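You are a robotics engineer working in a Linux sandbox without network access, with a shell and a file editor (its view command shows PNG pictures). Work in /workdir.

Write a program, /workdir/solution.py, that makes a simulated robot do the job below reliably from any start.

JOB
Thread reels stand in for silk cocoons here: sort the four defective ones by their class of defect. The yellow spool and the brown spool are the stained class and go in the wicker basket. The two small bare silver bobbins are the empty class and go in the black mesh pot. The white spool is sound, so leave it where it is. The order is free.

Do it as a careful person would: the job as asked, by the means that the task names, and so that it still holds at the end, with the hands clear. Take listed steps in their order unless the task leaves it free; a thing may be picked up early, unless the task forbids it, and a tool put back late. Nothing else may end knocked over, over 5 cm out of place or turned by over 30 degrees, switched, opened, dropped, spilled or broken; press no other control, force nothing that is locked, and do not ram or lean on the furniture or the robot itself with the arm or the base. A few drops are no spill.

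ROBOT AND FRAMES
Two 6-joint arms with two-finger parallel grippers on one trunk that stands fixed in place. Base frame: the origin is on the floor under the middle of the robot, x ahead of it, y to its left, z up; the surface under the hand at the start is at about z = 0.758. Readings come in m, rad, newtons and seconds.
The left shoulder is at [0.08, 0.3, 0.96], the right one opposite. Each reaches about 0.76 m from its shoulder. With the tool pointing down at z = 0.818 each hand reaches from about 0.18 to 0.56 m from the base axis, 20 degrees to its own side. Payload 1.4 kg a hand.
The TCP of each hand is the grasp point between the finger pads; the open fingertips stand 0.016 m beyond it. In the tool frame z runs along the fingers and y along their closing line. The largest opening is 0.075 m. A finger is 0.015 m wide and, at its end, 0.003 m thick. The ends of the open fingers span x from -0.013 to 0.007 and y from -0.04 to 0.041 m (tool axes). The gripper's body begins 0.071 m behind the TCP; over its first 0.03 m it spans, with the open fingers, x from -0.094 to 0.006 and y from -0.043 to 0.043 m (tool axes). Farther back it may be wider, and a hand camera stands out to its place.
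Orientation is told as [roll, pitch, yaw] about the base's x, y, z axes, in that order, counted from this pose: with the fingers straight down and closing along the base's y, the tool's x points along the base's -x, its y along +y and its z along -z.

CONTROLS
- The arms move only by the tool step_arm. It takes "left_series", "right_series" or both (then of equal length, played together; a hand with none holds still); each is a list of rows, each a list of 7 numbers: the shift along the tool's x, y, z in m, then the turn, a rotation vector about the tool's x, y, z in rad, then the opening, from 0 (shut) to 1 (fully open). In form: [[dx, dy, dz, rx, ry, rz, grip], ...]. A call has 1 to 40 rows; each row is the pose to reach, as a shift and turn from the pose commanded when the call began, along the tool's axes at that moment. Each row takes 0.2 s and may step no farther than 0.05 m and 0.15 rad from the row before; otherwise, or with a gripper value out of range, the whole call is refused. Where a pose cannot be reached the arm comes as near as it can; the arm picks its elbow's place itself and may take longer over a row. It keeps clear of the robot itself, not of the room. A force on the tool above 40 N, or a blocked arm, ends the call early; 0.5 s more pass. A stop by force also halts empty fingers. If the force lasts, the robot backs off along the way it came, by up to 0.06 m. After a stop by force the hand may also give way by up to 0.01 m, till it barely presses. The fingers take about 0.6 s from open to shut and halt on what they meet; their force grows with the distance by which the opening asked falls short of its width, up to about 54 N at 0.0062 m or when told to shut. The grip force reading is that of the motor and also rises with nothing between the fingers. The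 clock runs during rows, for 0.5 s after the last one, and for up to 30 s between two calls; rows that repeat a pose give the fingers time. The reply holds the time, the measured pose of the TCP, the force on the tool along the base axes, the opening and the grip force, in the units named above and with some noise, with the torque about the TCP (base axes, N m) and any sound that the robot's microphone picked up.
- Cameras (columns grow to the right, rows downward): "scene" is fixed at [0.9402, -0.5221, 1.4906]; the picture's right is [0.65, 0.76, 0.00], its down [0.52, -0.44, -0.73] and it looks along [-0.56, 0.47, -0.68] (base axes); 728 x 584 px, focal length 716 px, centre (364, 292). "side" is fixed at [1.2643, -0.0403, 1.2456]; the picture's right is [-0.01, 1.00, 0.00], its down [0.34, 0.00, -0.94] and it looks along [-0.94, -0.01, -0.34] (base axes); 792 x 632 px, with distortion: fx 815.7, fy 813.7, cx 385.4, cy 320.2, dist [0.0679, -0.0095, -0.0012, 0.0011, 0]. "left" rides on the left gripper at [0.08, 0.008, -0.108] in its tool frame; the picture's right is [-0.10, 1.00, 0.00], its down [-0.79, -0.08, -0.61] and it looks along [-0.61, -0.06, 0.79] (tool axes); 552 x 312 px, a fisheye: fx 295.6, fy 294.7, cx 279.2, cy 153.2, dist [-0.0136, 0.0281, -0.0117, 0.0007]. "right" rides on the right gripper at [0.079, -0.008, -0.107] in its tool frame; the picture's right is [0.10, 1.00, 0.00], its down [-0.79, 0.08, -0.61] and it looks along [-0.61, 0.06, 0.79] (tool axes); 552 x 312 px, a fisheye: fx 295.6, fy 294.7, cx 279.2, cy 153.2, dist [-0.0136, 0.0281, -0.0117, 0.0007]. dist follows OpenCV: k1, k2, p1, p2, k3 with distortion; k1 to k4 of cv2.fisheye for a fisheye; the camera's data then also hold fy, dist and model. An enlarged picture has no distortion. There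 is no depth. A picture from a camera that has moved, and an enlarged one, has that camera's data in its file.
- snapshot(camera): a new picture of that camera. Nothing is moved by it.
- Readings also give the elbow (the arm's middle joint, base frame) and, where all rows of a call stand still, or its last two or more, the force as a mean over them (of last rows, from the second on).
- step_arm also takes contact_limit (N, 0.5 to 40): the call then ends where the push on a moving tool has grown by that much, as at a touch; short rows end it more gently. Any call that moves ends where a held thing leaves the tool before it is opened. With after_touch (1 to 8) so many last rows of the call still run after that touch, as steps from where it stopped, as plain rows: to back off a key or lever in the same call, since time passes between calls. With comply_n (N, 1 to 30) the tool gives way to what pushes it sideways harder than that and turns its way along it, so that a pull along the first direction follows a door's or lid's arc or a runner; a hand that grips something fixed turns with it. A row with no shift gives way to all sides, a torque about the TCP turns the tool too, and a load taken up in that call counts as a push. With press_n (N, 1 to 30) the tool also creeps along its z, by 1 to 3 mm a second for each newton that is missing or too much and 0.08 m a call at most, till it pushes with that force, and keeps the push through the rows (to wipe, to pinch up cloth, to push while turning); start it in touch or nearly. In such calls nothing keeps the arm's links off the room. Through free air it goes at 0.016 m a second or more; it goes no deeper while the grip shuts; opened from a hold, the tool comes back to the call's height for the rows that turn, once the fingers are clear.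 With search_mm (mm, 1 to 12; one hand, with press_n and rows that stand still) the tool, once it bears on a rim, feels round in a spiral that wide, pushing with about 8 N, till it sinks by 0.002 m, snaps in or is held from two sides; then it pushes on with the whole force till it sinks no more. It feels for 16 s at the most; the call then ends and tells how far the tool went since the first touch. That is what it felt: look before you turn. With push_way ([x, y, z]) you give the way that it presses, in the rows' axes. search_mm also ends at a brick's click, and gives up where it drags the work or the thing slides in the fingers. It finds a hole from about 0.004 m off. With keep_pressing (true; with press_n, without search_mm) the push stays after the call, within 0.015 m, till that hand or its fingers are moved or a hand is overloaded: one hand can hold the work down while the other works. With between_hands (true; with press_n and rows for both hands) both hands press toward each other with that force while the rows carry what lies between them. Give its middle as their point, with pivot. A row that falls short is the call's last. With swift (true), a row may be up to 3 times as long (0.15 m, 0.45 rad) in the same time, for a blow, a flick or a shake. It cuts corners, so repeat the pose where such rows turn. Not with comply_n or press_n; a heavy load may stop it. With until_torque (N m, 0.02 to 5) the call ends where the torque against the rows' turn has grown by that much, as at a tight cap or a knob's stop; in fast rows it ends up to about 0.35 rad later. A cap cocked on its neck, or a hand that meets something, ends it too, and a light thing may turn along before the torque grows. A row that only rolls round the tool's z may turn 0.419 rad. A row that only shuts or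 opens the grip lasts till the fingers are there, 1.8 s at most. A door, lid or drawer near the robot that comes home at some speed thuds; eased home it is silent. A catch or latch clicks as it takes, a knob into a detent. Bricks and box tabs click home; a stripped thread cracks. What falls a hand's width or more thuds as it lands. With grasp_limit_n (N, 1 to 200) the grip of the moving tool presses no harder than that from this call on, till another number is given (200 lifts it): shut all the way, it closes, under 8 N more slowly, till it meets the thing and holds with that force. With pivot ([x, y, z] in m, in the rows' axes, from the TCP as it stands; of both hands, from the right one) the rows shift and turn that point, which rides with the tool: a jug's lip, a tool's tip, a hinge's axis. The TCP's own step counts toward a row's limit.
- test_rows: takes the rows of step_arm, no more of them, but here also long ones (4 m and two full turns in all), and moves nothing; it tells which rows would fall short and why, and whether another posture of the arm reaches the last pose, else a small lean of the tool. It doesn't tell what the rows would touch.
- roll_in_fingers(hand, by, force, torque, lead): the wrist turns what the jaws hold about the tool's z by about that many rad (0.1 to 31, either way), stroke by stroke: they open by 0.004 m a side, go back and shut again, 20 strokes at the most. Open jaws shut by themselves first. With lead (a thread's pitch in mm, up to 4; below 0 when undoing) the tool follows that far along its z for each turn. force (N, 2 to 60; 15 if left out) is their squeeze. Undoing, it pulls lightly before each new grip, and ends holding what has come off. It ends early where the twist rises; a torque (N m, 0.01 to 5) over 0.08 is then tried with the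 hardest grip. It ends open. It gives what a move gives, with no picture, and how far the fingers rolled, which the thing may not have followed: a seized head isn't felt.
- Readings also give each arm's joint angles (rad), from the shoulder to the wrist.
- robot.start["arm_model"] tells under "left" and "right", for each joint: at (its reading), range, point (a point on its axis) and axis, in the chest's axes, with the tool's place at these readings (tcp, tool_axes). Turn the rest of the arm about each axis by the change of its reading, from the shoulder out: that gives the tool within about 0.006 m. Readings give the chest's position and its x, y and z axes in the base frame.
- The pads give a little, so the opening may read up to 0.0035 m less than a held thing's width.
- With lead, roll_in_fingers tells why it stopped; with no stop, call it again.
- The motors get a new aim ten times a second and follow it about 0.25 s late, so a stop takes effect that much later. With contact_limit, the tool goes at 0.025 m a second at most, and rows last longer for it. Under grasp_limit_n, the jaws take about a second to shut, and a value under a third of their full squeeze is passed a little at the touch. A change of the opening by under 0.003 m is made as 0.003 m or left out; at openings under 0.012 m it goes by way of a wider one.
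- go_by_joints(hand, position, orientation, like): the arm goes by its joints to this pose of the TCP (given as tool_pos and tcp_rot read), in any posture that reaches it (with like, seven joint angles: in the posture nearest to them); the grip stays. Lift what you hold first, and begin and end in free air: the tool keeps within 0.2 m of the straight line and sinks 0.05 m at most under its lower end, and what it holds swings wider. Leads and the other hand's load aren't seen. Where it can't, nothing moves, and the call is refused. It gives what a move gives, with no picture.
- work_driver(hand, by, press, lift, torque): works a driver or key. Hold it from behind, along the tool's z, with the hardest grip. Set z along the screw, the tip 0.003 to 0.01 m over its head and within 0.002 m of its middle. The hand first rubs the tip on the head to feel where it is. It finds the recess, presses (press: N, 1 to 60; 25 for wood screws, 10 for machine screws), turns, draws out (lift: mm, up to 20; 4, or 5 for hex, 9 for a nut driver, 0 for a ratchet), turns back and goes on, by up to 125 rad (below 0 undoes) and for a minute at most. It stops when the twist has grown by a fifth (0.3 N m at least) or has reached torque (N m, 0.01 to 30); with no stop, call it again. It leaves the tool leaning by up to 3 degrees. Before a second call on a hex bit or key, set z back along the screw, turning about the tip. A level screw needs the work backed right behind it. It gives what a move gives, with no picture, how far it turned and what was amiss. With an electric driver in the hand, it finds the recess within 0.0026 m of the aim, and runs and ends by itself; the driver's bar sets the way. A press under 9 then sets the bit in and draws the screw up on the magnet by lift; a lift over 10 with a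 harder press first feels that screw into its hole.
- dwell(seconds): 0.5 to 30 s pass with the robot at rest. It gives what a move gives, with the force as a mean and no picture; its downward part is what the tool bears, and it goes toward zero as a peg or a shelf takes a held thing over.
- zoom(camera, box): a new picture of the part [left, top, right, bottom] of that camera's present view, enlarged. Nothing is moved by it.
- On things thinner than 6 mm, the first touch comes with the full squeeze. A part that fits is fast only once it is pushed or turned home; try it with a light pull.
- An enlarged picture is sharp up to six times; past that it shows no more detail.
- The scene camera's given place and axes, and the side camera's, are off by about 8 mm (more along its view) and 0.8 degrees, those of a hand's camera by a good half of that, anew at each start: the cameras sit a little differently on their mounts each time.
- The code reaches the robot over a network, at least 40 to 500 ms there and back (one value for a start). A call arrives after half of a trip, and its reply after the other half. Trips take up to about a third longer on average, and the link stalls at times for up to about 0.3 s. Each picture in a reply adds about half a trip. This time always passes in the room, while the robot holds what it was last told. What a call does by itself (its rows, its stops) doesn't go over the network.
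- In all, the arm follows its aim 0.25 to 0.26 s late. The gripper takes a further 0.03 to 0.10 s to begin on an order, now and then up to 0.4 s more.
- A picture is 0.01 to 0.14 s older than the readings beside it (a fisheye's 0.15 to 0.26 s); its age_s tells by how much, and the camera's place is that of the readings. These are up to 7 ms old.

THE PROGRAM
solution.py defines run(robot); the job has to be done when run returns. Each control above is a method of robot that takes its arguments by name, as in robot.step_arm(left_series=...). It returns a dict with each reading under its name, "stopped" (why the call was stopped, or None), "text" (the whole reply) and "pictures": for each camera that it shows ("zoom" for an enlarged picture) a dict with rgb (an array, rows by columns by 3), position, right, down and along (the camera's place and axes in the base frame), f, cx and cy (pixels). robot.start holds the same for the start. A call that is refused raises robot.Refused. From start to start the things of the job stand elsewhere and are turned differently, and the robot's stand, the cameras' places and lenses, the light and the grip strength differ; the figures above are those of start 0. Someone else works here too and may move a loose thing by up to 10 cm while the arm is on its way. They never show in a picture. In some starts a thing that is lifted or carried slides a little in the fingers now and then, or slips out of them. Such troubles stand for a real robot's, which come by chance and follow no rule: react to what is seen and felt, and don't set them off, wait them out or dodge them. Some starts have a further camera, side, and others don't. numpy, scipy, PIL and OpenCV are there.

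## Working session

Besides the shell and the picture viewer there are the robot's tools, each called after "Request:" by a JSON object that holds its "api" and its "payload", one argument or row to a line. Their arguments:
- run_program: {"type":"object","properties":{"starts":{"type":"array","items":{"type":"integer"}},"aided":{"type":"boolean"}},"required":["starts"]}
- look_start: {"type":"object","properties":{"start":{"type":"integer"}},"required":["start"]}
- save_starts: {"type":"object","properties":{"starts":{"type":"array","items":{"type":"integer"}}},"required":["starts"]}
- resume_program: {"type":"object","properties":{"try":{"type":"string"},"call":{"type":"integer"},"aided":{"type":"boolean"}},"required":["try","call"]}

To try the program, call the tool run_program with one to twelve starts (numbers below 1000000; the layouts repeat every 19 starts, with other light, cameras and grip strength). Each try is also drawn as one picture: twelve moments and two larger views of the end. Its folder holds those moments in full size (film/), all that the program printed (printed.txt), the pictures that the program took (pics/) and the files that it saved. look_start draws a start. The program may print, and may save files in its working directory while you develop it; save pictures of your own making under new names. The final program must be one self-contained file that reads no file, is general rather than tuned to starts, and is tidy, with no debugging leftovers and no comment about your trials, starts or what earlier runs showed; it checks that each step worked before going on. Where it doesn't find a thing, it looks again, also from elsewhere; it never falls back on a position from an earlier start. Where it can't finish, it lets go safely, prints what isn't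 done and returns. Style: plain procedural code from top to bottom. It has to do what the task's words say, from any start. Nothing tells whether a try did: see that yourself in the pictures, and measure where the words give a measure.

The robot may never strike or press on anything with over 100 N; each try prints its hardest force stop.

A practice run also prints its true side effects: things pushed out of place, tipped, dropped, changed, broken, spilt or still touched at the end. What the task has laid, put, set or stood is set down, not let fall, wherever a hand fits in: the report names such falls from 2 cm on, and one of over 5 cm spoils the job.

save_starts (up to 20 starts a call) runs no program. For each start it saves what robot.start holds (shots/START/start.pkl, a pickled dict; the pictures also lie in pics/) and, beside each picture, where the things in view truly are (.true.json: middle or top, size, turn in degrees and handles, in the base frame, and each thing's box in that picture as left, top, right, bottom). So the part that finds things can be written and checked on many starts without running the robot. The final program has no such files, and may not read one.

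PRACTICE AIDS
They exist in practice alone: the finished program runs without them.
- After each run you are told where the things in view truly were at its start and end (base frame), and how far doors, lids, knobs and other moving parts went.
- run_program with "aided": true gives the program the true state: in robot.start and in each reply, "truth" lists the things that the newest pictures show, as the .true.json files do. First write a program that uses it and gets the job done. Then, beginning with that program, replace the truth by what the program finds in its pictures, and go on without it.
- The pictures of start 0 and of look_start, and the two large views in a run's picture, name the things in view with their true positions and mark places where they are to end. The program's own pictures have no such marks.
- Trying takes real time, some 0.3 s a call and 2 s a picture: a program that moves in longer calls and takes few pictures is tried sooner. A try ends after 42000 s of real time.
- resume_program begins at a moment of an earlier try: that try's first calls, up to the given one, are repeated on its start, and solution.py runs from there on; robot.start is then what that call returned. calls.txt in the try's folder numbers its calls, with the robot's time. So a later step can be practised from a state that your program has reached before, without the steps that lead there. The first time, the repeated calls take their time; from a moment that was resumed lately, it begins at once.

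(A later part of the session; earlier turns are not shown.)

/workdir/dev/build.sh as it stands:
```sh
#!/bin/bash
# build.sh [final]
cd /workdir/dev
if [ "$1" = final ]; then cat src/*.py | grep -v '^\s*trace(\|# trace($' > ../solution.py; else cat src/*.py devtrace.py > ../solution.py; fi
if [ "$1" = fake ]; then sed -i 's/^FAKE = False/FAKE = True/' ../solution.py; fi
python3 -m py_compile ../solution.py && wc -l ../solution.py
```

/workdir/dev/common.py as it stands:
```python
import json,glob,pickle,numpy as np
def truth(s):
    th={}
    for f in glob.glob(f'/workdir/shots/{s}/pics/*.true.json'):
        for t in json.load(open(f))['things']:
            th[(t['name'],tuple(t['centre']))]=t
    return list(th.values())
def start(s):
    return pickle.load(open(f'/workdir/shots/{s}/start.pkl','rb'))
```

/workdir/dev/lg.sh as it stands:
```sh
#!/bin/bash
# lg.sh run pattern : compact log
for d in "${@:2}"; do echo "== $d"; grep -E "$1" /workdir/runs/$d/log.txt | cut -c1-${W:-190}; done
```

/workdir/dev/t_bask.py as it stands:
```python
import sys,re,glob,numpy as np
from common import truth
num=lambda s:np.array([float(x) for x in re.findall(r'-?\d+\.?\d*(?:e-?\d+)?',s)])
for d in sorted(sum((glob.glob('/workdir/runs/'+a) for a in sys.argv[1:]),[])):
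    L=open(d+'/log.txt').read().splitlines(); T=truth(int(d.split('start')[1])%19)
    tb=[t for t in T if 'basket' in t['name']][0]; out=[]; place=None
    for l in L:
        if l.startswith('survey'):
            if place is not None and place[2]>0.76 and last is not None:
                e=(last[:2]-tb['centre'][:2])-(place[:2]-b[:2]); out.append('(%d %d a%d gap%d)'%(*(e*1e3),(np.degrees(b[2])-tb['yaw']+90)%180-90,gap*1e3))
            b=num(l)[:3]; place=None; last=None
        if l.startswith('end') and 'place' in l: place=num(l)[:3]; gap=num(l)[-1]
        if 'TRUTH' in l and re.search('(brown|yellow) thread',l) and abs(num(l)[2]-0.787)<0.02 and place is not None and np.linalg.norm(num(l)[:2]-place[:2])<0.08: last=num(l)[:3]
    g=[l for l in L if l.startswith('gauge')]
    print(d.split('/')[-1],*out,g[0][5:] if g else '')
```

Request:
{"api": "run_program", "payload": {
  "starts": [39,40,41,43,46,47,48,49,50,51,53,54],
  "aided": true
}}

```text
start 39: the program ran to its end; ended at 262 s after 150 calls; force stops 0; side effects: none; picture: runs/020_start39/film.png
truly, at the start (base frame, m): empty bobbin middle [0.558, -0.104, 0.764], turned -35.0 degrees; pen pot middle [0.552, -0.02, 0.807], turned 93.0 degrees; empty bobbin middle [0.403, -0.078, 0.764], turned 104.0 degrees; brown thread spool middle [0.451, -0.084, 0.779], turned 126.0 degrees; finished-work basket middle [0.595, 0.245, 0.808], turned -49.0 degrees; yellow thread spool middle [0.414, -0.223, 0.779], turned 80.0 degrees; white thread spool middle [0.614, -0.11, 0.779], turned 5.0 degrees; middle table drawer middle [0.511, -0.2, 0.666], slid to 0.0 (shut 0.0, open 0.24); right table drawer middle [0.511, -0.48, 0.666], slid to 0.0 (shut 0.0, open 0.24); yellow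 marking chalk middle [0.567, -0.578, 0.761], turned -140.0 degrees; cut ankara piece middle [0.763, -0.257, 0.758], its own corners [[0.663, -0.182, 0.758], [0.664, -0.329, 0.758], [0.86, -0.329, 0.758], [0.859, -0.181, 0.759]], 100% lying open; mobile phone middle [0.735, -0.115, 0.762], turned -86.0 degrees; quilted lining piece middle [0.762, -0.426, 0.759], its own corners [[0.666, -0.346, 0.758], [0.658, -0.494, 0.758], [0.856, -0.505, 0.759], [0.863, -0.356, 0.759]], 100% lying open
truly, at the end (base frame, m): empty bobbin middle [0.553, -0.022, 0.78], turned -57.0 degrees; pen pot middle [0.552, -0.021, 0.807], turned 93.0 degrees; empty bobbin middle [0.553, -0.023, 0.768], turned 99.0 degrees; brown thread spool middle [0.553, 0.239, 0.787], turned -150.0 degrees; finished-work basket middle [0.595, 0.245, 0.808], turned -49.0 degrees; yellow thread spool middle [0.65, 0.182, 0.787], turned 88.0 degrees; white thread spool middle [0.614, -0.11, 0.779], turned 5.0 degrees; yellow marking chalk middle [0.567, -0.578, 0.761], turned -140.0 degrees; right table drawer middle [0.511, -0.48, 0.666], slid to 0.0 (shut 0.0, open 0.24)
truly, parts that move: middle table drawer slides from 0 (shut) to 240 (open) mm: 0 at the start, 0 to 0 on the way, 0 at the end; right table drawer slides from 0 (shut) to 240 (open) mm: 0 at the start, 0 to 0 on the way, 0 at the end; hand wheel turns from 0 (shut) to 360 (open) degrees: -0 at the start, -0 to -0 on the way, -0 at the end; hand crank turns from 0 (shut) to 360 (open) degrees: -0 at the start, -0 to -0 on the way, -0 at the end; foot pressure screw turns from -180 (shut) to 180 (open) degrees: 0 at the start, 0 to 0 on the way, 0 at the end

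start 40: the program ran to its end; ended at 300 s after 170 calls; force stops 0; side effects: none; picture: runs/020_start40/film.png
truly, at the start (base frame, m): empty bobbin middle [0.549, -0.064, 0.764], turned 151.0 degrees; pen pot middle [0.613, 0.035, 0.807], turned -23.0 degrees; empty bobbin middle [0.581, -0.222, 0.764], turned -66.0 degrees; brown thread spool middle [0.507, 0.077, 0.779], turned -150.0 degrees; finished-work basket middle [0.585, 0.34, 0.809], turned 86.0 degrees; yellow thread spool middle [0.532, -0.269, 0.779], turned -79.0 degrees; white thread spool middle [0.483, -0.229, 0.779], turned -178.0 degrees; middle table drawer middle [0.511, -0.2, 0.666], slid to 0.0 (shut 0.0, open 0.24); right table drawer middle [0.511, -0.48, 0.666], slid to 0.0 (shut 0.0, open 0.24); yellow marking chalk middle [0.567, -0.578, 0.761], turned -140.0 degrees; cut ankara piece middle [0.763, -0.257, 0.758], its own corners [[0.663, -0.182, 0.758], [0.664, -0.329, 0.758], [0.86, -0.329, 0.758], [0.859, -0.181, 0.759]], 100% lying open; mobile phone middle [0.735, -0.115, 0.762], turned -86.0 degrees; quilted lining piece middle [0.762, -0.426, 0.759], its own corners [[0.666, -0.346, 0.758], [0.658, -0.494, 0.758], [0.856, -0.505, 0.759], [0.863, -0.356, 0.759]], 100% lying open
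truly, at the end (base frame, m): empty bobbin middle [0.61, 0.042, 0.771], turned -83.0 degrees; pen pot middle [0.613, 0.035, 0.807], turned -23.0 degrees; empty bobbin middle [0.619, 0.021, 0.771], turned -136.0 degrees; brown thread spool middle [0.558, 0.328, 0.788], turned -117.0 degrees; finished-work basket middle [0.585, 0.34, 0.809], turned 86.0 degrees; yellow thread spool middle [0.56, 0.39, 0.788], turned 12.0 degrees; white thread spool middle [0.483, -0.229, 0.779], turned -178.0 degrees; yellow marking chalk middle [0.567, -0.578, 0.761], turned -140.0 degrees; right table drawer middle [0.511, -0.48, 0.666], slid to 0.0 (shut 0.0, open 0.24)
truly, parts that move: middle table drawer slides from 0 (shut) to 240 (open) mm: 0 at the start, 0 to 0 on the way, 0 at the end; right table drawer slides from 0 (shut) to 240 (open) mm: 0 at the start, 0 to 0 on the way, 0 at the end; needle bar slides from -3 (shut) to 29 (open) mm: 7.7 at the start, 7.7 to 7.7 on the way, 7.7 at the end; foot pressure screw turns from -180 (shut) to 180 (open) degrees: 0 at the start, 0 to 0 on the way, 0 at the end; presser foot slides from 0 (shut) to 10 (open) mm: 1 at the start, 1 to 1 on the way, 1 at the end; stitch length lever turns from 30 (shut) to -28 (open) degrees: 22 at the start, 22 to 22 on the way, 22 at the end; presser foot lever turns from 0 (shut) to 80 (open) degrees: -0 at the start, -0 to -0 on the way, -0 at the end; hand wheel turns from 0 (shut) to 360 (open) degrees: -0 at the start, -0 to -0 on the way, -0 at the end

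start 41: the program ran to its end; ended at 320 s after 165 calls; force stops 0; side effects: none; picture: runs/020_start41/film.png
truly, at the start (base frame, m): empty bobbin middle [0.589, -0.075, 0.764], turned 126.0 degrees; pen pot middle [0.634, 0.04, 0.807], turned -19.0 degrees; empty bobbin middle [0.56, -0.123, 0.764], turned 157.0 degrees; brown thread spool middle [0.509, -0.073, 0.779], turned -170.0 degrees; finished-work basket middle [0.611, 0.256, 0.808], turned -171.0 degrees; yellow thread spool middle [0.524, -0.338, 0.779], turned 80.0 degrees; white thread spool middle [0.572, -0.283, 0.779], turned -54.0 degrees; middle table drawer middle [0.561, -0.2, 0.666], slid to 0.0 (shut 0.0, open 0.24); right table drawer middle [0.561, -0.48, 0.666], slid to 0.0 (shut 0.0, open 0.24); yellow marking chalk middle [0.617, -0.578, 0.761], turned -140.0 degrees; cut ankara piece middle [0.813, -0.257, 0.758], its own corners [[0.713, -0.182, 0.758], [0.714, -0.329, 0.758], [0.91, -0.329, 0.758], [0.909, -0.181, 0.759]], 100% lying open; mobile phone middle [0.785, -0.115, 0.762], turned -86.0 degrees
truly, at the end (base frame, m): empty bobbin middle [0.644, 0.04, 0.768], turned 78.0 degrees; pen pot middle [0.634, 0.04, 0.807], turned -19.0 degrees; empty bobbin middle [0.637, 0.021, 0.768], turned 153.0 degrees; brown thread spool middle [0.673, 0.258, 0.787], turned -129.0 degrees; finished-work basket middle [0.611, 0.256, 0.808], turned -171.0 degrees; yellow thread spool middle [0.538, 0.23, 0.787], turned 145.0 degrees; white thread spool middle [0.572, -0.283, 0.779], turned -54.0 degrees; yellow marking chalk middle [0.617, -0.578, 0.761], turned -140.0 degrees; right table drawer middle [0.561, -0.48, 0.666], slid to 0.0 (shut 0.0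, open 0.24)
truly, parts that move: middle table drawer slides from 0 (shut) to 240 (open) mm: 0 at the start, 0 to 0 on the way, 0 at the end; right table drawer slides from 0 (shut) to 240 (open) mm: 0 at the start, 0 to 0 on the way, 0 at the end; stitch length lever turns from 30 (shut) to -28 (open) degrees: 22 at the start, 22 to 22 on the way, 22 at the end; winder spindle turns from 0 (shut) to 360 (open) degrees: 0 at the start, 0 to 0 on the way, 0 at the end; needle bar slides from -3 (shut) to 29 (open) mm: 7.7 at the start, 7.7 to 7.7 on the way, 7.7 at the end; foot pressure screw turns from -180 (shut) to 180 (open) degrees: 0 at the start, 0 to 0 on the way, 0 at the end; hand wheel turns from 0 (shut) to 360 (open) degrees: -0 at the start, -0 to -0 on the way, -0 at the end; bobbin winder lever turns from 0 (shut) to 50 (open) degrees: 0 at the start, 0 to 0 on the way, 0 at the end

start 43: the program ran to its end; ended at 217 s after 138 calls; force stops 0; side effects: none; picture: runs/020_start43/film.png
truly, at the start (base frame, m): empty bobbin middle [0.481, -0.13, 0.764], turned -129.0 degrees; pen pot middle [0.6, 0.027, 0.807], turned -174.0 degrees; empty bobbin middle [0.513, -0.031, 0.764], turned 103.0 degrees; brown thread spool middle [0.5, 0.093, 0.779], turned -92.0 degrees; finished-work basket middle [0.571, 0.331, 0.808], turned -15.0 degrees; yellow thread spool middle [0.483, -0.222, 0.779], turned -11.0 degrees; white thread spool middle [0.566, -0.157, 0.779], turned -105.0 degrees; middle table drawer middle [0.561, -0.2, 0.666], slid to 0.0 (shut 0.0, open 0.24); right table drawer middle [0.561, -0.48, 0.666], slid to 0.0 (shut 0.0, open 0.24); yellow marking chalk middle [0.617, -0.578, 0.761], turned -140.0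 degrees; cut ankara piece middle [0.813, -0.257, 0.758], its own corners [[0.713, -0.182, 0.758], [0.714, -0.329, 0.758], [0.91, -0.329, 0.758], [0.909, -0.181, 0.759]], 100% lying open; mobile phone middle [0.785, -0.115, 0.762], turned -86.0 degrees
truly, at the end (base frame, m): empty bobbin middle [0.623, 0.02, 0.768], turned -109.0 degrees; pen pot middle [0.6, 0.027, 0.807], turned -174.0 degrees; empty bobbin middle [0.589, 0.044, 0.771], turned 174.0 degrees; brown thread spool middle [0.594, 0.324, 0.787], turned -63.0 degrees; finished-work basket middle [0.571, 0.331, 0.808], turned -15.0 degrees; yellow thread spool middle [0.644, 0.317, 0.787], turned 16.0 degrees; white thread spool middle [0.566, -0.157, 0.779], turned -105.0 degrees; yellow marking chalk middle [0.617, -0.578, 0.761], turned -140.0 degrees; right table drawer middle [0.561, -0.48, 0.666], slid to 0.0 (shut 0.0, open 0.24)
truly, parts that move: middle table drawer slides from 0 (shut) to 240 (open) mm: 0 at the start, 0 to 0 on the way, 0 at the end; right table drawer slides from 0 (shut) to 240 (open) mm: 0 at the start, 0 to 0 on the way, 0 at the end; stitch length lever turns from 30 (shut) to -28 (open) degrees: 22 at the start, 22 to 22 on the way, 22 at the end; needle bar slides from -3 (shut) to 29 (open) mm: 7.7 at the start, 7.7 to 7.7 on the way, 7.7 at the end; foot pressure screw turns from -180 (shut) to 180 (open) degrees: 0 at the start, 0 to 0 on the way, 0 at the end; winder spindle turns from 0 (shut) to 360 (open) degrees: 0 at the start, 0 to 0 on the way, 0 at the end; presser foot slides from 0 (shut) to 10 (open) mm: 1 at the start, 1 to 1 on the way, 1 at the end; presser foot lever turns from 0 (shut) to 80 (open) degrees: -0 at the start, -0 to -0 on the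 way, -0 at the end

start 46: the program ran to its end; ended at 256 s after 136 calls; force stops 0; side effects: none; picture: runs/020_start46/film.png
truly, at the start (base frame, m): empty bobbin middle [0.407, -0.402, 0.764], turned 71.0 degrees; pen pot middle [0.715, -0.101, 0.807], turned -86.0 degrees; empty bobbin middle [0.6, -0.301, 0.764], turned -60.0 degrees; brown thread spool middle [0.521, -0.073, 0.779], turned -40.0 degrees; finished-work basket middle [0.478, 0.129, 0.808], turned -94.0 degrees; yellow thread spool middle [0.534, -0.454, 0.779], turned 136.0 degrees; white thread spool middle [0.549, -0.237, 0.779], turned 116.0 degrees; middle table drawer middle [0.511, -0.3, 0.666], slid to 0.0 (shut 0.0, open 0.24); mobile phone middle [0.735, -0.215, 0.762], turned -86.0 degrees; right table drawer middle [0.511, -0.58, 0.666], slid to 0.0 (shut 0.0, open 0.24); cut ankara piece middle [0.763, -0.357, 0.758], its own corners [[0.663, -0.282, 0.758], [0.664, -0.429, 0.758], [0.86, -0.429, 0.758], [0.859, -0.281, 0.759]], 100% lying open; yellow marking chalk middle [0.567, -0.678, 0.761], turned -140.0 degrees; quilted lining piece middle [0.762, -0.526, 0.759], its own corners [[0.666, -0.446, 0.758], [0.658, -0.594, 0.758], [0.856, -0.605, 0.759], [0.863, -0.456, 0.759]], 100% lying open
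truly, at the end (base frame, m): empty bobbin middle [0.693, -0.108, 0.768], turned -31.0 degrees; pen pot middle [0.715, -0.101, 0.807], turned -87.0 degrees; empty bobbin middle [0.71, -0.098, 0.768], turned -64.0 degrees; brown thread spool middle [0.46, 0.105, 0.787], turned -125.0 degrees; finished-work basket middle [0.478, 0.129, 0.808], turned -94.0 degrees; yellow thread spool middle [0.467, 0.039, 0.787], turned -109.0 degrees; white thread spool middle [0.549, -0.237, 0.779], turned 116.0 degrees; right table drawer middle [0.511, -0.58, 0.666], slid to 0.0 (shut 0.0, open 0.24); yellow marking chalk middle [0.567, -0.678, 0.761], turned -140.0 degrees; left table drawer middle [0.511, 0.7, 0.666], slid to 0.0 (shut 0.0, open 0.24); middle table drawer middle [0.511, -0.3, 0.666], slid to 0.0 (shut 0.0, open 0.24)
truly, parts that move: middle table drawer slides from 0 (shut) to 240 (open) mm: 0 at the start, 0 to 0 on the way, 0 at the end; right table drawer slides from 0 (shut) to 240 (open) mm: 0 at the start, 0 to 0 on the way, 0 at the end; left table drawer slides from 0 (shut) to 240 (open) mm: 0 at the start, 0 to 0 on the way, 0 at the end; stitch length lever turns from 30 (shut) to -28 (open) degrees: 22 at the start, 22 to 22 on the way, 22 at the end; hand crank turns from 0 (shut) to 360 (open) degrees: -0 at the start, -0 to -0 on the way, -0 at the end; hand wheel turns from 0 (shut) to 360 (open) degrees: -0 at the start, -0 to -0 on the way, -0 at the end; winder spindle turns from 0 (shut) to 360 (open) degrees: 0 at the start, 0 to 0 on the way, 0 at the end; bobbin winder lever turns from 0 (shut) to 50 (open) degrees: 0 at the start, 0 to 0 on the way, 0 at the end

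start 47: the program ran to its end; ended at 371 s after 215 calls; force stops 0; side effects: none; picture: runs/020_start47/film.png
truly, at the start (base frame, m): empty bobbin middle [0.548, -0.103, 0.764], turned 3.0 degrees; pen pot middle [0.694, -0.014, 0.807], turned -143.0 degrees; empty bobbin middle [0.467, -0.264, 0.764], turned 99.0 degrees; brown thread spool middle [0.545, -0.165, 0.779], turned 131.0 degrees; finished-work basket middle [0.587, 0.255, 0.808], turned 135.0 degrees; yellow thread spool middle [0.596, -0.323, 0.779], turned 166.0 degrees; white thread spool middle [0.581, -0.274, 0.779], turned 26.0 degrees; middle table drawer middle [0.511, -0.25, 0.666], slid to 0.0 (shut 0.0, open 0.24); right table drawer middle [0.511, -0.53, 0.666], slid to 0.0 (shut 0.0, open 0.24); yellow marking chalk middle [0.567, -0.628, 0.761], turned -140.0 degrees; mobile phone middle [0.735, -0.165, 0.762], turned -86.0 degrees; cut ankara piece middle [0.763, -0.307, 0.758], its own corners [[0.663, -0.232, 0.758], [0.664, -0.379, 0.758], [0.86, -0.379, 0.758], [0.859, -0.231, 0.759]], 100% lying open; quilted lining piece middle [0.762, -0.476, 0.759], its own corners [[0.666, -0.396, 0.758], [0.658, -0.544, 0.758], [0.856, -0.555, 0.759], [0.863, -0.406, 0.759]], 100% lying open
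truly, at the end (base frame, m): empty bobbin middle [0.709, -0.03, 0.771], turned 161.0 degrees; pen pot middle [0.693, -0.015, 0.807], turned -144.0 degrees; empty bobbin middle [0.687, -0.026, 0.771], turned -118.0 degrees; brown thread spool middle [0.538, 0.277, 0.787], turned -135.0 degrees; finished-work basket middle [0.587, 0.255, 0.808], turned 135.0 degrees; yellow thread spool middle [0.646, 0.213, 0.787], turned -113.0 degrees; white thread spool middle [0.581, -0.274, 0.779], turned 26.0 degrees; yellow marking chalk middle [0.567, -0.628, 0.761], turned -140.0 degrees; right table drawer middle [0.511, -0.53, 0.666], slid to 0.0 (shut 0.0, open 0.24)
truly, parts that move: middle table drawer slides from 0 (shut) to 240 (open) mm: 0 at the start, 0 to 0 on the way, 0 at the end; right table drawer slides from 0 (shut) to 240 (open) mm: 0 at the start, 0 to 0 on the way, 0 at the end; left table drawer slides from 0 (shut) to 240 (open) mm: 0 at the start, 0 to 0 on the way, 0 at the end; stitch length lever turns from 30 (shut) to -28 (open) degrees: 22 at the start, 22 to 22 on the way, 22 at the end; hand crank turns from 0 (shut) to 360 (open) degrees: -0 at the start, -0 to -0 on the way, -0 at the end; thread take-up lever slides from -35 (shut) to 12 (open) mm: -0 at the start, -0 to -0 on the way, -0 at the end; needle bar slides from -3 (shut) to 29 (open) mm: 7.7 at the start, 7.7 to 7.7 on the way, 7.7 at the end; foot pressure screw turns from -180 (shut) to 180 (open) degrees: 0 at the start, 0 to 0 on the way, 0 at the end
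Looking again: the bobbin is not to be seen where it was

start 48: the program ran to its end; ended at 345 s after 207 calls; force stops 0; side effects: none; picture: runs/020_start48/film.png
truly, at the start (base frame, m): empty bobbin middle [0.551, -0.403, 0.764], turned -57.0 degrees; pen pot middle [0.741, -0.093, 0.807], turned -13.0 degrees; empty bobbin middle [0.473, -0.156, 0.764], turned -88.0 degrees; brown thread spool middle [0.53, -0.129, 0.779], turned -61.0 degrees; finished-work basket middle [0.651, 0.2, 0.809], turned 48.0 degrees; yellow thread spool middle [0.592, -0.454, 0.779], turned 15.0 degrees; white thread spool middle [0.648, -0.235, 0.779], turned 85.0 degrees; right table drawer middle [0.561, -0.58, 0.666], slid to 0.0 (shut 0.0, open 0.24)
truly, at the end (base frame, m): empty bobbin middle [0.734, -0.095, 0.768], turned -114.0 degrees; pen pot middle [0.741, -0.094, 0.807], turned -13.0 degrees; empty bobbin middle [0.748, -0.076, 0.768], turned 144.0 degrees; brown thread spool middle [0.596, 0.167, 0.788], turned -42.0 degrees; finished-work basket middle [0.651, 0.2, 0.809], turned 48.0 degrees; yellow thread spool middle [0.625, 0.215, 0.788], turned 86.0 degrees; white thread spool middle [0.648, -0.235, 0.779], turned 85.0 degrees; right table drawer middle [0.561, -0.58, 0.666], slid to 0.0 (shut 0.0, open 0.24); yellow marking chalk middle [0.617, -0.678, 0.761], turned -140.0 degrees; left table drawer middle [0.561, 0.7, 0.666], slid to 0.0 (shut 0.0, open 0.24)
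truly, parts that move: right table drawer slides from 0 (shut) to 240 (open) mm: 0 at the start, 0 to 0 on the way, 0 at the end; left table drawer slides from 0 (shut) to 240 (open) mm: 0 at the start, 0 to 0 on the way, 0 at the end; middle table drawer slides from 0 (shut) to 240 (open) mm: 0 at the start, 0 to 0 on the way, 0 at the end; stitch length lever turns from 30 (shut) to -28 (open) degrees: 22 at the start, 22 to 22 on the way, 22 at the end; hand crank turns from 0 (shut) to 360 (open) degrees: -0 at the start, -0 to -0 on the way, -0 at the end; hand wheel turns from 0 (shut) to 360 (open) degrees: -0 at the start, -0 to -0 on the way, -0 at the end; winder spindle turns from 0 (shut) to 360 (open) degrees: 0 at the start, 0 to 0 on the way, 0 at the end; bobbin winder lever turns from 0 (shut) to 50 (open) degrees: 0 at the start, 0 to 0 on the way, 0 at the end

start 49: the program ran to its end; ended at 270 s after 170 calls; force stops 0; side effects: none; picture: runs/020_start49/film.png
truly, at the start (base frame, m): empty bobbin middle [0.46, -0.185, 0.764], turned -27.0 degrees; pen pot middle [0.735, -0.016, 0.807], turned 13.0 degrees; empty bobbin middle [0.459, -0.136, 0.764], turned 46.0 degrees; brown thread spool middle [0.574, -0.047, 0.779], turned 135.0 degrees; finished-work basket middle [0.588, 0.336, 0.808], turned 109.0 degrees; yellow thread spool middle [0.572, -0.211, 0.779], turned 88.0 degrees; white thread spool middle [0.556, -0.133, 0.779], turned 179.0 degrees; middle table drawer middle [0.561, -0.25, 0.666], slid to 0.0 (shut 0.0, open 0.24); right table drawer middle [0.561, -0.53, 0.666], slid to 0.0 (shut 0.0, open 0.24); yellow marking chalk middle [0.617, -0.628, 0.761], turned -140.0 degrees; mobile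 phone middle [0.785, -0.165, 0.762], turned -86.0 degrees; cut ankara piece middle [0.813, -0.307, 0.758], its own corners [[0.713, -0.232, 0.758], [0.714, -0.379, 0.758], [0.91, -0.379, 0.758], [0.909, -0.231, 0.759]], 100% lying open
truly, at the end (base frame, m): empty bobbin middle [0.748, -0.029, 0.768], turned 64.0 degrees; pen pot middle [0.735, -0.016, 0.807], turned 13.0 degrees; empty bobbin middle [0.755, -0.009, 0.771], turned -109.0 degrees; brown thread spool middle [0.626, 0.268, 0.787], turned 105.0 degrees; finished-work basket middle [0.588, 0.336, 0.808], turned 109.0 degrees; yellow thread spool middle [0.565, 0.33, 0.787], turned 152.0 degrees; white thread spool middle [0.556, -0.133, 0.779], turned 179.0 degrees; yellow marking chalk middle [0.617, -0.628, 0.761], turned -140.0 degrees; right table drawer middle [0.561, -0.53, 0.666], slid to 0.0 (shut 0.0, open 0.24)
truly, parts that move: middle table drawer slides from 0 (shut) to 240 (open) mm: 0 at the start, 0 to 0 on the way, 0 at the end; right table drawer slides from 0 (shut) to 240 (open) mm: 0 at the start, 0 to 0 on the way, 0 at the end; stitch length lever turns from 30 (shut) to -28 (open) degrees: 22 at the start, 22 to 22 on the way, 22 at the end; thread take-up lever slides from -35 (shut) to 12 (open) mm: -0 at the start, -0 to -0 on the way, -0 at the end; needle bar slides from -3 (shut) to 29 (open) mm: 7.7 at the start, 7.7 to 7.7 on the way, 7.7 at the end; left table drawer slides from 0 (shut) to 240 (open) mm: 0 at the start, 0 to 0 on the way, 0 at the end; hand wheel turns from 0 (shut) to 360 (open) degrees: -0 at the start, -0 to -0 on the way, -0 at the end; winder spindle turns from 0 (shut) to 360 (open) degrees: 0 at the start, 0 to 0 on the way, 0 at the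 end

start 50: the program ran to its end; ended at 273 s after 166 calls; force stops 0; side effects: none; picture: runs/020_start50/film.png
truly, at the start (base frame, m): empty bobbin middle [0.486, -0.246, 0.764], turned 180.0 degrees; pen pot middle [0.65, -0.057, 0.807], turned 20.0 degrees; empty bobbin middle [0.509, -0.177, 0.764], turned 43.0 degrees; brown thread spool middle [0.513, -0.081, 0.779], turned 12.0 degrees; finished-work basket middle [0.6, 0.241, 0.809], turned 77.0 degrees; yellow thread spool middle [0.492, -0.338, 0.779], turned 140.0 degrees; white thread spool middle [0.601, -0.195, 0.779], turned -18.0 degrees; middle table drawer middle [0.511, -0.25, 0.666], slid to 0.0 (shut 0.0, open 0.24); right table drawer middle [0.511, -0.53, 0.666], slid to 0.0 (shut 0.0, open 0.24); yellow marking chalk middle [0.567, -0.628, 0.761], turned -140.0 degrees; mobile phone middle [0.735, -0.165, 0.762], turned -86.0 degrees; cut ankara piece middle [0.763, -0.307, 0.758], its own corners [[0.663, -0.232, 0.758], [0.664, -0.379, 0.758], [0.86, -0.379, 0.758], [0.859, -0.231, 0.759]], 100% lying open; quilted lining piece middle [0.762, -0.476, 0.759], its own corners [[0.666, -0.396, 0.758], [0.658, -0.544, 0.758], [0.856, -0.555, 0.759], [0.863, -0.406, 0.759]], 100% lying open
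truly, at the end (base frame, m): empty bobbin middle [0.669, -0.045, 0.768], turned -168.0 degrees; pen pot middle [0.65, -0.057, 0.807], turned 21.0 degrees; empty bobbin middle [0.627, -0.066, 0.768], turned -92.0 degrees; brown thread spool middle [0.601, 0.291, 0.788], turned 51.0 degrees; finished-work basket middle [0.6, 0.241, 0.809], turned 77.0 degrees; yellow thread spool middle [0.559, 0.186, 0.788], turned -174.0 degrees; white thread spool middle [0.601, -0.195, 0.779], turned -18.0 degrees; yellow marking chalk middle [0.567, -0.628, 0.761], turned -140.0 degrees; right table drawer middle [0.511, -0.53, 0.666], slid to 0.0 (shut 0.0, open 0.24)
truly, parts that move: middle table drawer slides from 0 (shut) to 240 (open) mm: 0 at the start, 0 to 0 on the way, 0 at the end; right table drawer slides from 0 (shut) to 240 (open) mm: 0 at the start, 0 to 0 on the way, 0 at the end; left table drawer slides from 0 (shut) to 240 (open) mm: 0 at the start, 0 to 0 on the way, 0 at the end; stitch length lever turns from 30 (shut) to -28 (open) degrees: 22 at the start, 22 to 22 on the way, 22 at the end; winder spindle turns from 0 (shut) to 360 (open) degrees: 0 at the start, 0 to 0 on the way, 0 at the end; hand wheel turns from 0 (shut) to 360 (open) degrees: -0 at the start, -0 to -0 on the way, -0 at the end; thread take-up lever slides from -35 (shut) to 12 (open) mm: -0 at the start, -0 to -0 on the way, -0 at the end; needle bar slides from -3 (shut) to 29 (open) mm: 7.7 at the start, 7.7 to 7.7 on the way, 7.7 at the end

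start 51: the program ran to its end; ended at 249 s after 160 calls; force stops 0; side effects: none; picture: runs/020_start51/film.png
truly, at the start (base frame, m): empty bobbin middle [0.459, -0.249, 0.764], turned -50.0 degrees; pen pot middle [0.675, -0.032, 0.807], turned -102.0 degrees; empty bobbin middle [0.454, -0.175, 0.764], turned 116.0 degrees; brown thread spool middle [0.533, -0.143, 0.779], turned 55.0 degrees; finished-work basket middle [0.59, 0.248, 0.808], turned -179.0 degrees; yellow thread spool middle [0.649, -0.336, 0.779], turned -32.0 degrees; white thread spool middle [0.562, -0.281, 0.779], turned -9.0 degrees; middle table drawer middle [0.561, -0.3, 0.666], slid to 0.0 (shut 0.0, open 0.24); right table drawer middle [0.561, -0.58, 0.666], slid to 0.0 (shut 0.0, open 0.24); mobile phone middle [0.785, -0.215, 0.762], turned -86.0 degrees; cut ankara piece middle [0.813, -0.357, 0.758], its own corners [[0.713, -0.282, 0.758], [0.714, -0.429, 0.758], [0.91, -0.429, 0.758], [0.909, -0.281, 0.759]], 100% lying open; yellow marking chalk middle [0.617, -0.678, 0.761], turned -140.0 degrees
truly, at the end (base frame, m): empty bobbin middle [0.673, -0.01, 0.768], turned 64.0 degrees; pen pot middle [0.675, -0.032, 0.807], turned -101.0 degrees; empty bobbin middle [0.684, -0.057, 0.768], turned 144.0 degrees; brown thread spool middle [0.661, 0.229, 0.788], turned 94.0 degrees; finished-work basket middle [0.59, 0.248, 0.808], turned -179.0 degrees; yellow thread spool middle [0.524, 0.247, 0.788], turned 29.0 degrees; white thread spool middle [0.562, -0.281, 0.779], turned -9.0 degrees; right table drawer middle [0.561, -0.58, 0.666], slid to 0.0 (shut 0.0, open 0.24); yellow marking chalk middle [0.617, -0.678, 0.761], turned -140.0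 degrees
truly, parts that move: middle table drawer slides from 0 (shut) to 240 (open) mm: 0 at the start, 0 to 0 on the way, 0 at the end; right table drawer slides from 0 (shut) to 240 (open) mm: 0 at the start, 0 to 0 on the way, 0 at the end; left table drawer slides from 0 (shut) to 240 (open) mm: 0 at the start, 0 to 0 on the way, 0 at the end; stitch length lever turns from 30 (shut) to -28 (open) degrees: 22 at the start, 22 to 22 on the way, 22 at the end; needle bar slides from -3 (shut) to 29 (open) mm: 7.7 at the start, 7.7 to 7.7 on the way, 7.7 at the end; foot pressure screw turns from -180 (shut) to 180 (open) degrees: 0 at the start, 0 to 0 on the way, 0 at the end; winder spindle turns from 0 (shut) to 360 (open) degrees: 0 at the start, 0 to 0 on the way, 0 at the end; presser foot slides from 0 (shut) to 10 (open) mm: 1 at the start, 1 to 1 on the way, 1 at the end

start 53: the program ran to its end; ended at 316 s after 198 calls; force stops 0; side effects: none; picture: runs/020_start53/film.png
truly, at the start (base frame, m): empty bobbin middle [0.557, -0.195, 0.764], turned 70.0 degrees; pen pot middle [0.635, -0.066, 0.807], turned -130.0 degrees; empty bobbin middle [0.513, -0.023, 0.764], turned 127.0 degrees; brown thread spool middle [0.456, -0.177, 0.779], turned -42.0 degrees; finished-work basket middle [0.654, 0.199, 0.808], turned -145.0 degrees; yellow thread spool middle [0.646, -0.373, 0.779], turned 81.0 degrees; white thread spool middle [0.681, -0.317, 0.779], turned 67.0 degrees; middle table drawer middle [0.561, -0.25, 0.666], slid to 0.0 (shut 0.0, open 0.24); right table drawer middle [0.561, -0.53, 0.666], slid to 0.0 (shut 0.0, open 0.24); yellow marking chalk middle [0.617, -0.628, 0.761], turned -140.0 degrees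; mobile phone middle [0.785, -0.165, 0.762], turned -86.0 degrees; cut ankara piece middle [0.813, -0.307, 0.758], its own corners [[0.713, -0.232, 0.758], [0.714, -0.379, 0.758], [0.91, -0.379, 0.758], [0.909, -0.231, 0.759]], 100% lying open
truly, at the end (base frame, m): empty bobbin middle [0.653, -0.085, 0.768], turned 158.0 degrees; pen pot middle [0.635, -0.066, 0.807], turned -130.0 degrees; empty bobbin middle [0.65, -0.058, 0.771], turned 163.0 degrees; brown thread spool middle [0.585, 0.173, 0.787], turned -18.0 degrees; finished-work basket middle [0.654, 0.199, 0.808], turned -145.0 degrees; yellow thread spool middle [0.637, 0.202, 0.787], turned 100.0 degrees; white thread spool middle [0.681, -0.317, 0.779], turned 67.0 degrees; right table drawer middle [0.561, -0.53, 0.666], slid to 0.0 (shut 0.0, open 0.24); yellow marking chalk middle [0.617, -0.628, 0.761], turned -140.0 degrees
truly, parts that move: middle table drawer slides from 0 (shut) to 240 (open) mm: 0 at the start, 0 to 0 on the way, 0 at the end; right table drawer slides from 0 (shut) to 240 (open) mm: 0 at the start, 0 to 0 on the way, 0 at the end; stitch length lever turns from 30 (shut) to -28 (open) degrees: 22 at the start, 22 to 22 on the way, 22 at the end; hand crank turns from 0 (shut) to 360 (open) degrees: -0 at the start, -0 to -0 on the way, -0 at the end; hand wheel turns from 0 (shut) to 360 (open) degrees: -0 at the start, -0 to -0 on the way, -0 at the end; winder spindle turns from 0 (shut) to 360 (open) degrees: 0 at the start, 0 to 0 on the way, 0 at the end; thread take-up lever slides from -35 (shut) to 12 (open) mm: -0 at the start, -0 to -0 on the way, -0 at the end; needle bar slides from -3 (shut) to 29 (open) mm: 7.7 at the start, 7.7 to 7.7 on the way,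 7.7 at the end

start 54: the program ran to its end; ended at 279 s after 171 calls; force stops 0; side effects: none; picture: runs/020_start54/film.png
truly, at the start (base frame, m): empty bobbin middle [0.568, -0.198, 0.764], turned -59.0 degrees; pen pot middle [0.734, -0.029, 0.807], turned 86.0 degrees; empty bobbin middle [0.542, -0.131, 0.764], turned -90.0 degrees; brown thread spool middle [0.587, -0.035, 0.779], turned -12.0 degrees; finished-work basket middle [0.653, 0.22, 0.808], turned -161.0 degrees; yellow thread spool middle [0.473, -0.379, 0.779], turned 40.0 degrees; white thread spool middle [0.625, -0.222, 0.779], turned -170.0 degrees; middle table drawer middle [0.561, -0.25, 0.666], slid to 0.0 (shut 0.0, open 0.24); right table drawer middle [0.561, -0.53, 0.666], slid to 0.0 (shut 0.0, open 0.24); yellow marking chalk middle [0.617, -0.628, 0.761], turned -140.0 degrees; mobile phone middle [0.785, -0.165, 0.762], turned -86.0 degrees; cut ankara piece middle [0.813, -0.307, 0.758], its own corners [[0.713, -0.232, 0.758], [0.714, -0.379, 0.758], [0.91, -0.379, 0.758], [0.909, -0.231, 0.759]], 100% lying open
truly, at the end (base frame, m): empty bobbin middle [0.735, -0.029, 0.771], turned 113.0 degrees; pen pot middle [0.734, -0.029, 0.807], turned 86.0 degrees; empty bobbin middle [0.745, -0.01, 0.771], turned 93.0 degrees; brown thread spool middle [0.73, 0.201, 0.787], turned 14.0 degrees; finished-work basket middle [0.653, 0.22, 0.808], turned -161.0 degrees; yellow thread spool middle [0.585, 0.189, 0.787], turned 158.0 degrees; white thread spool middle [0.625, -0.222, 0.779], turned -170.0 degrees; right table drawer middle [0.561, -0.53, 0.666], slid to 0.0 (shut 0.0, open 0.24); yellow marking chalk middle [0.617, -0.628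, 0.761], turned -140.0 degrees
truly, parts that move: middle table drawer slides from 0 (shut) to 240 (open) mm: 0 at the start, 0 to 0 on the way, 0 at the end; right table drawer slides from 0 (shut) to 240 (open) mm: 0 at the start, 0 to 0 on the way, 0 at the end; stitch length lever turns from 30 (shut) to -28 (open) degrees: 22 at the start, 22 to 22 on the way, 22 at the end; hand crank turns from 0 (shut) to 360 (open) degrees: -0 at the start, -0 to -0 on the way, -0 at the end; hand wheel turns from 0 (shut) to 360 (open) degrees: -0 at the start, -0 to -0 on the way, -0 at the end; winder spindle turns from 0 (shut) to 360 (open) degrees: 0 at the start, 0 to 0 on the way, 0 at the end; bobbin winder lever turns from 0 (shut) to 50 (open) degrees: 0 at the start, 0 to 0 on the way, 0 at the end; thread take-up lever slides from -35 (shut) to 12 (open) mm: -0 at the start, -0 to -0 on the way, -0 at the end
```

```bash
cd /workdir/dev; python3 nm.py '020_*' | sed "s/'//g"; python3 t_bask.py '020_*' | cut -c1-52
```

```text
start39 moved {p: 0, f: 0, w: 0} F14 held y0.6 xz5 first 12 last 1 handNone 0 pot [0.69, 0.70] cal 0.92 down [-9, -5] uns 0 setb 0 found 1
start40 moved {p: 0, f: 0, w: 0} F13 held y0.9 xz5 first 15 last 2 handNone 0 pot [0.55, 0.70] cal 0.97 down [0, 1, 0] uns 0 setb 0 found 0
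start41 moved {p: 0, f: 0, w: 0} F10 held y0.3 xz4 first 10 last 1 handNone 0 pot [0.63, 0.54] cal 0.88 down [-4, 2, -3] uns 0 setb 0 found 0
start43 moved {p: 0, f: 0, w: 0} F14 held y0.2 xz5 first 9 last 2 handNone 0 pot [0.61, 0.72] cal 0.96 down [-5, -1] uns 0 setb 0 found 0
start46 moved {p: 0, f: 0, w: 0} F15 held y0.8 xz4 first 16 last 2 handNone 1 pot [0.56, 0.69] cal 0.93 down [-1, 3] uns 0 setb 0 found 0
start47 moved {p: 0, f: 0, w: 0} F15 held y0.3 xz6 first 16 last 3 handNone 1 pot [0.76, 0.76] cal 0.92 down [1, -2, 2, -1] uns 0 setb 1 found 0
start48 moved {p: 0, f: 0, w: 0} F18 held y0.1 xz3 first 21 last 1 handNone 1 pot [0.65, 0.55] cal 0.97 down [1, -2, 1, -1] uns 1 setb 0 found 0
start49 moved {p: 0, f: 0, w: 0} F17 held y0.2 xz4 first 14 last 1 handNone 0 pot [0.74, 0.60] cal 0.90 down [2, -1, 0] uns 1 setb 0 found 0
start50 moved {p: 0, f: 0, w: 0} F16 held y0.3 xz4 first 8 last 1 handNone 0 pot [0.81, 0.81] cal 0.96 down [3, -1, -2] uns 0 setb 0 found 0
start51 moved {p: 0, f: 0, w: 0} F11 held y0.5 xz6 first 19 last 1 handNone 0 pot [0.78, 0.75] cal 0.94 down [-4, 1, -2] uns 0 setb 0 found 0
start53 moved {p: 0, f: 0, w: 0} F15 held y1.4 xz10 first 10 last 1 handNone 0 pot [0.76, 0.78] cal 0.94 down [2, -1, -1, -1] uns 0 setb 0 found 0
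start54 moved {p: 0, f: 0, w: 0} F13 held y0.3 xz8 first 16 last 2 handNone 0 pot [0.59, 0.69] cal 0.78 down [0, -2, -1] uns 0 setb 0 found 0
020_start39 (5 -7 a0 gap37) (-1 -10 a0 gap34)  [-0.0
020_start40 (1 0 a0 gap32) (-2 -2 a0 gap31)  [-0.007
020_start41 (-2 -3 a2 gap37) (-4 0 a2 gap29)  [-0.00
020_start43 (7 10 a0 gap34) (2 2 a0 gap33)  [0.0003 
020_start46 (14 -19 a0 gap32) (7 1 a0 gap23)  [-0.02
020_start47 (7 2 a0 gap34) (8 -2 a0 gap45)  [0.0033 
020_start48 (0 -7 a0 gap31) (-2 -5 a0 gap16)  [-0.02
020_start49 (0 4 a0 gap32) (3 1 a0 gap34)  [-0.0047 
020_start50 (1 0 a0 gap34) (10 0 a0 gap20)  [-0.0007
020_start51 (7 -7 a-1 gap38) (4 -5 a-1 gap29)  [-0.0
020_start53 (0 -1 a0 gap25) (6 -2 a0 gap15)  [-0.004
020_start54 (1 -5 a0 gap28) (11 -8 a0 gap20)  [-0.00
```

```bash
cd /workdir/dev; W=200 ./lg.sh '^found' 020_start39; cp -r src src_v4; ./build.sh final; cd ..; awk 'length>120{print FILENAME": "NR": "length}' solution.py; grep -n 'trace\|truth\|open(\|pickle\|TODO\|dbg\|FAKE' solution.py; grep -n 'print(' solution.py; python3 - <<'E'
import ast,builtins
src=open('/workdir/solution.py').read(); t=ast.parse(src)
loads={n.id for n in ast.walk(t) if isinstance(n,ast.Name) and isinstance(n.ctx,ast.Load)}
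top=[n.name for n in t.body if isinstance(n,(ast.FunctionDef,ast.ClassDef))]+[x.id for n in t.body if isinstance(n,ast.Assign) for y in n.targets for x in ast.walk(y) if isinstance(x,ast.Name)]+[a.asname or a.name for n in t.body if isinstance(n,(ast.Import,ast.ImportFrom)) for a in n.names]
print('unused top',[n for n in top if n not in loads])
for f in t.body:
    if isinstance(f,ast.FunctionDef):
        L={n.id for n in ast.walk(f) if isinstance(n,ast.Name) and isinstance(n.ctx,ast.Load)}
        S={n.id for n in ast.walk(f) if isinstance(n,ast.Name) and isinstance(n.ctx,ast.Store)}|{a.arg for n in ast.walk(f) if isinstance(n,ast.arguments) for a in n.args}|{n.name for n in ast.walk(f) if isinstance(n,ast.FunctionDef) and n is not f}|{n.name for n in ast.walk(f) if isinstance(n,ast.ExceptHandler) and n.name}
        if S-L-{'_'}: print(f.name,'unused',S-L-{'_'})
        und=L-S-set(top)-set(dir(builtins))
        if und: print(f.name,'undefined',und)
        sh=S&set(top)
        if sh: print(f.name,'shadows',sh)
E
```

```text
== 020_start39
found right {'kind': 'bobbin', 'centre': ([ 0.3975, -0.0716,  0.764 ]), 'axis': ([0., 0., 1.]), 'sorted': False, 'stain': 0.0}
1352 ../solution.py
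802:        if np.all(miss < within) and np.trace(axes.T @ pose[1]) > 1 + 2 * np.cos(0.04):
1331:            print(f"Held up while moving clear: {trouble}")
1335:            print(f"Not done: {missing} {kind} not known to be in the {container}.")
1351:            print(f"Looking again: {trouble}")
unused top ['run']
sample shadows {'grid'}
fit_outline shadows {'width'}
grid shadows {'step'}
between shadows {'step'}
grasps shadows {'width'}
step undefined {'options'}
set_grip undefined {'options'}
```

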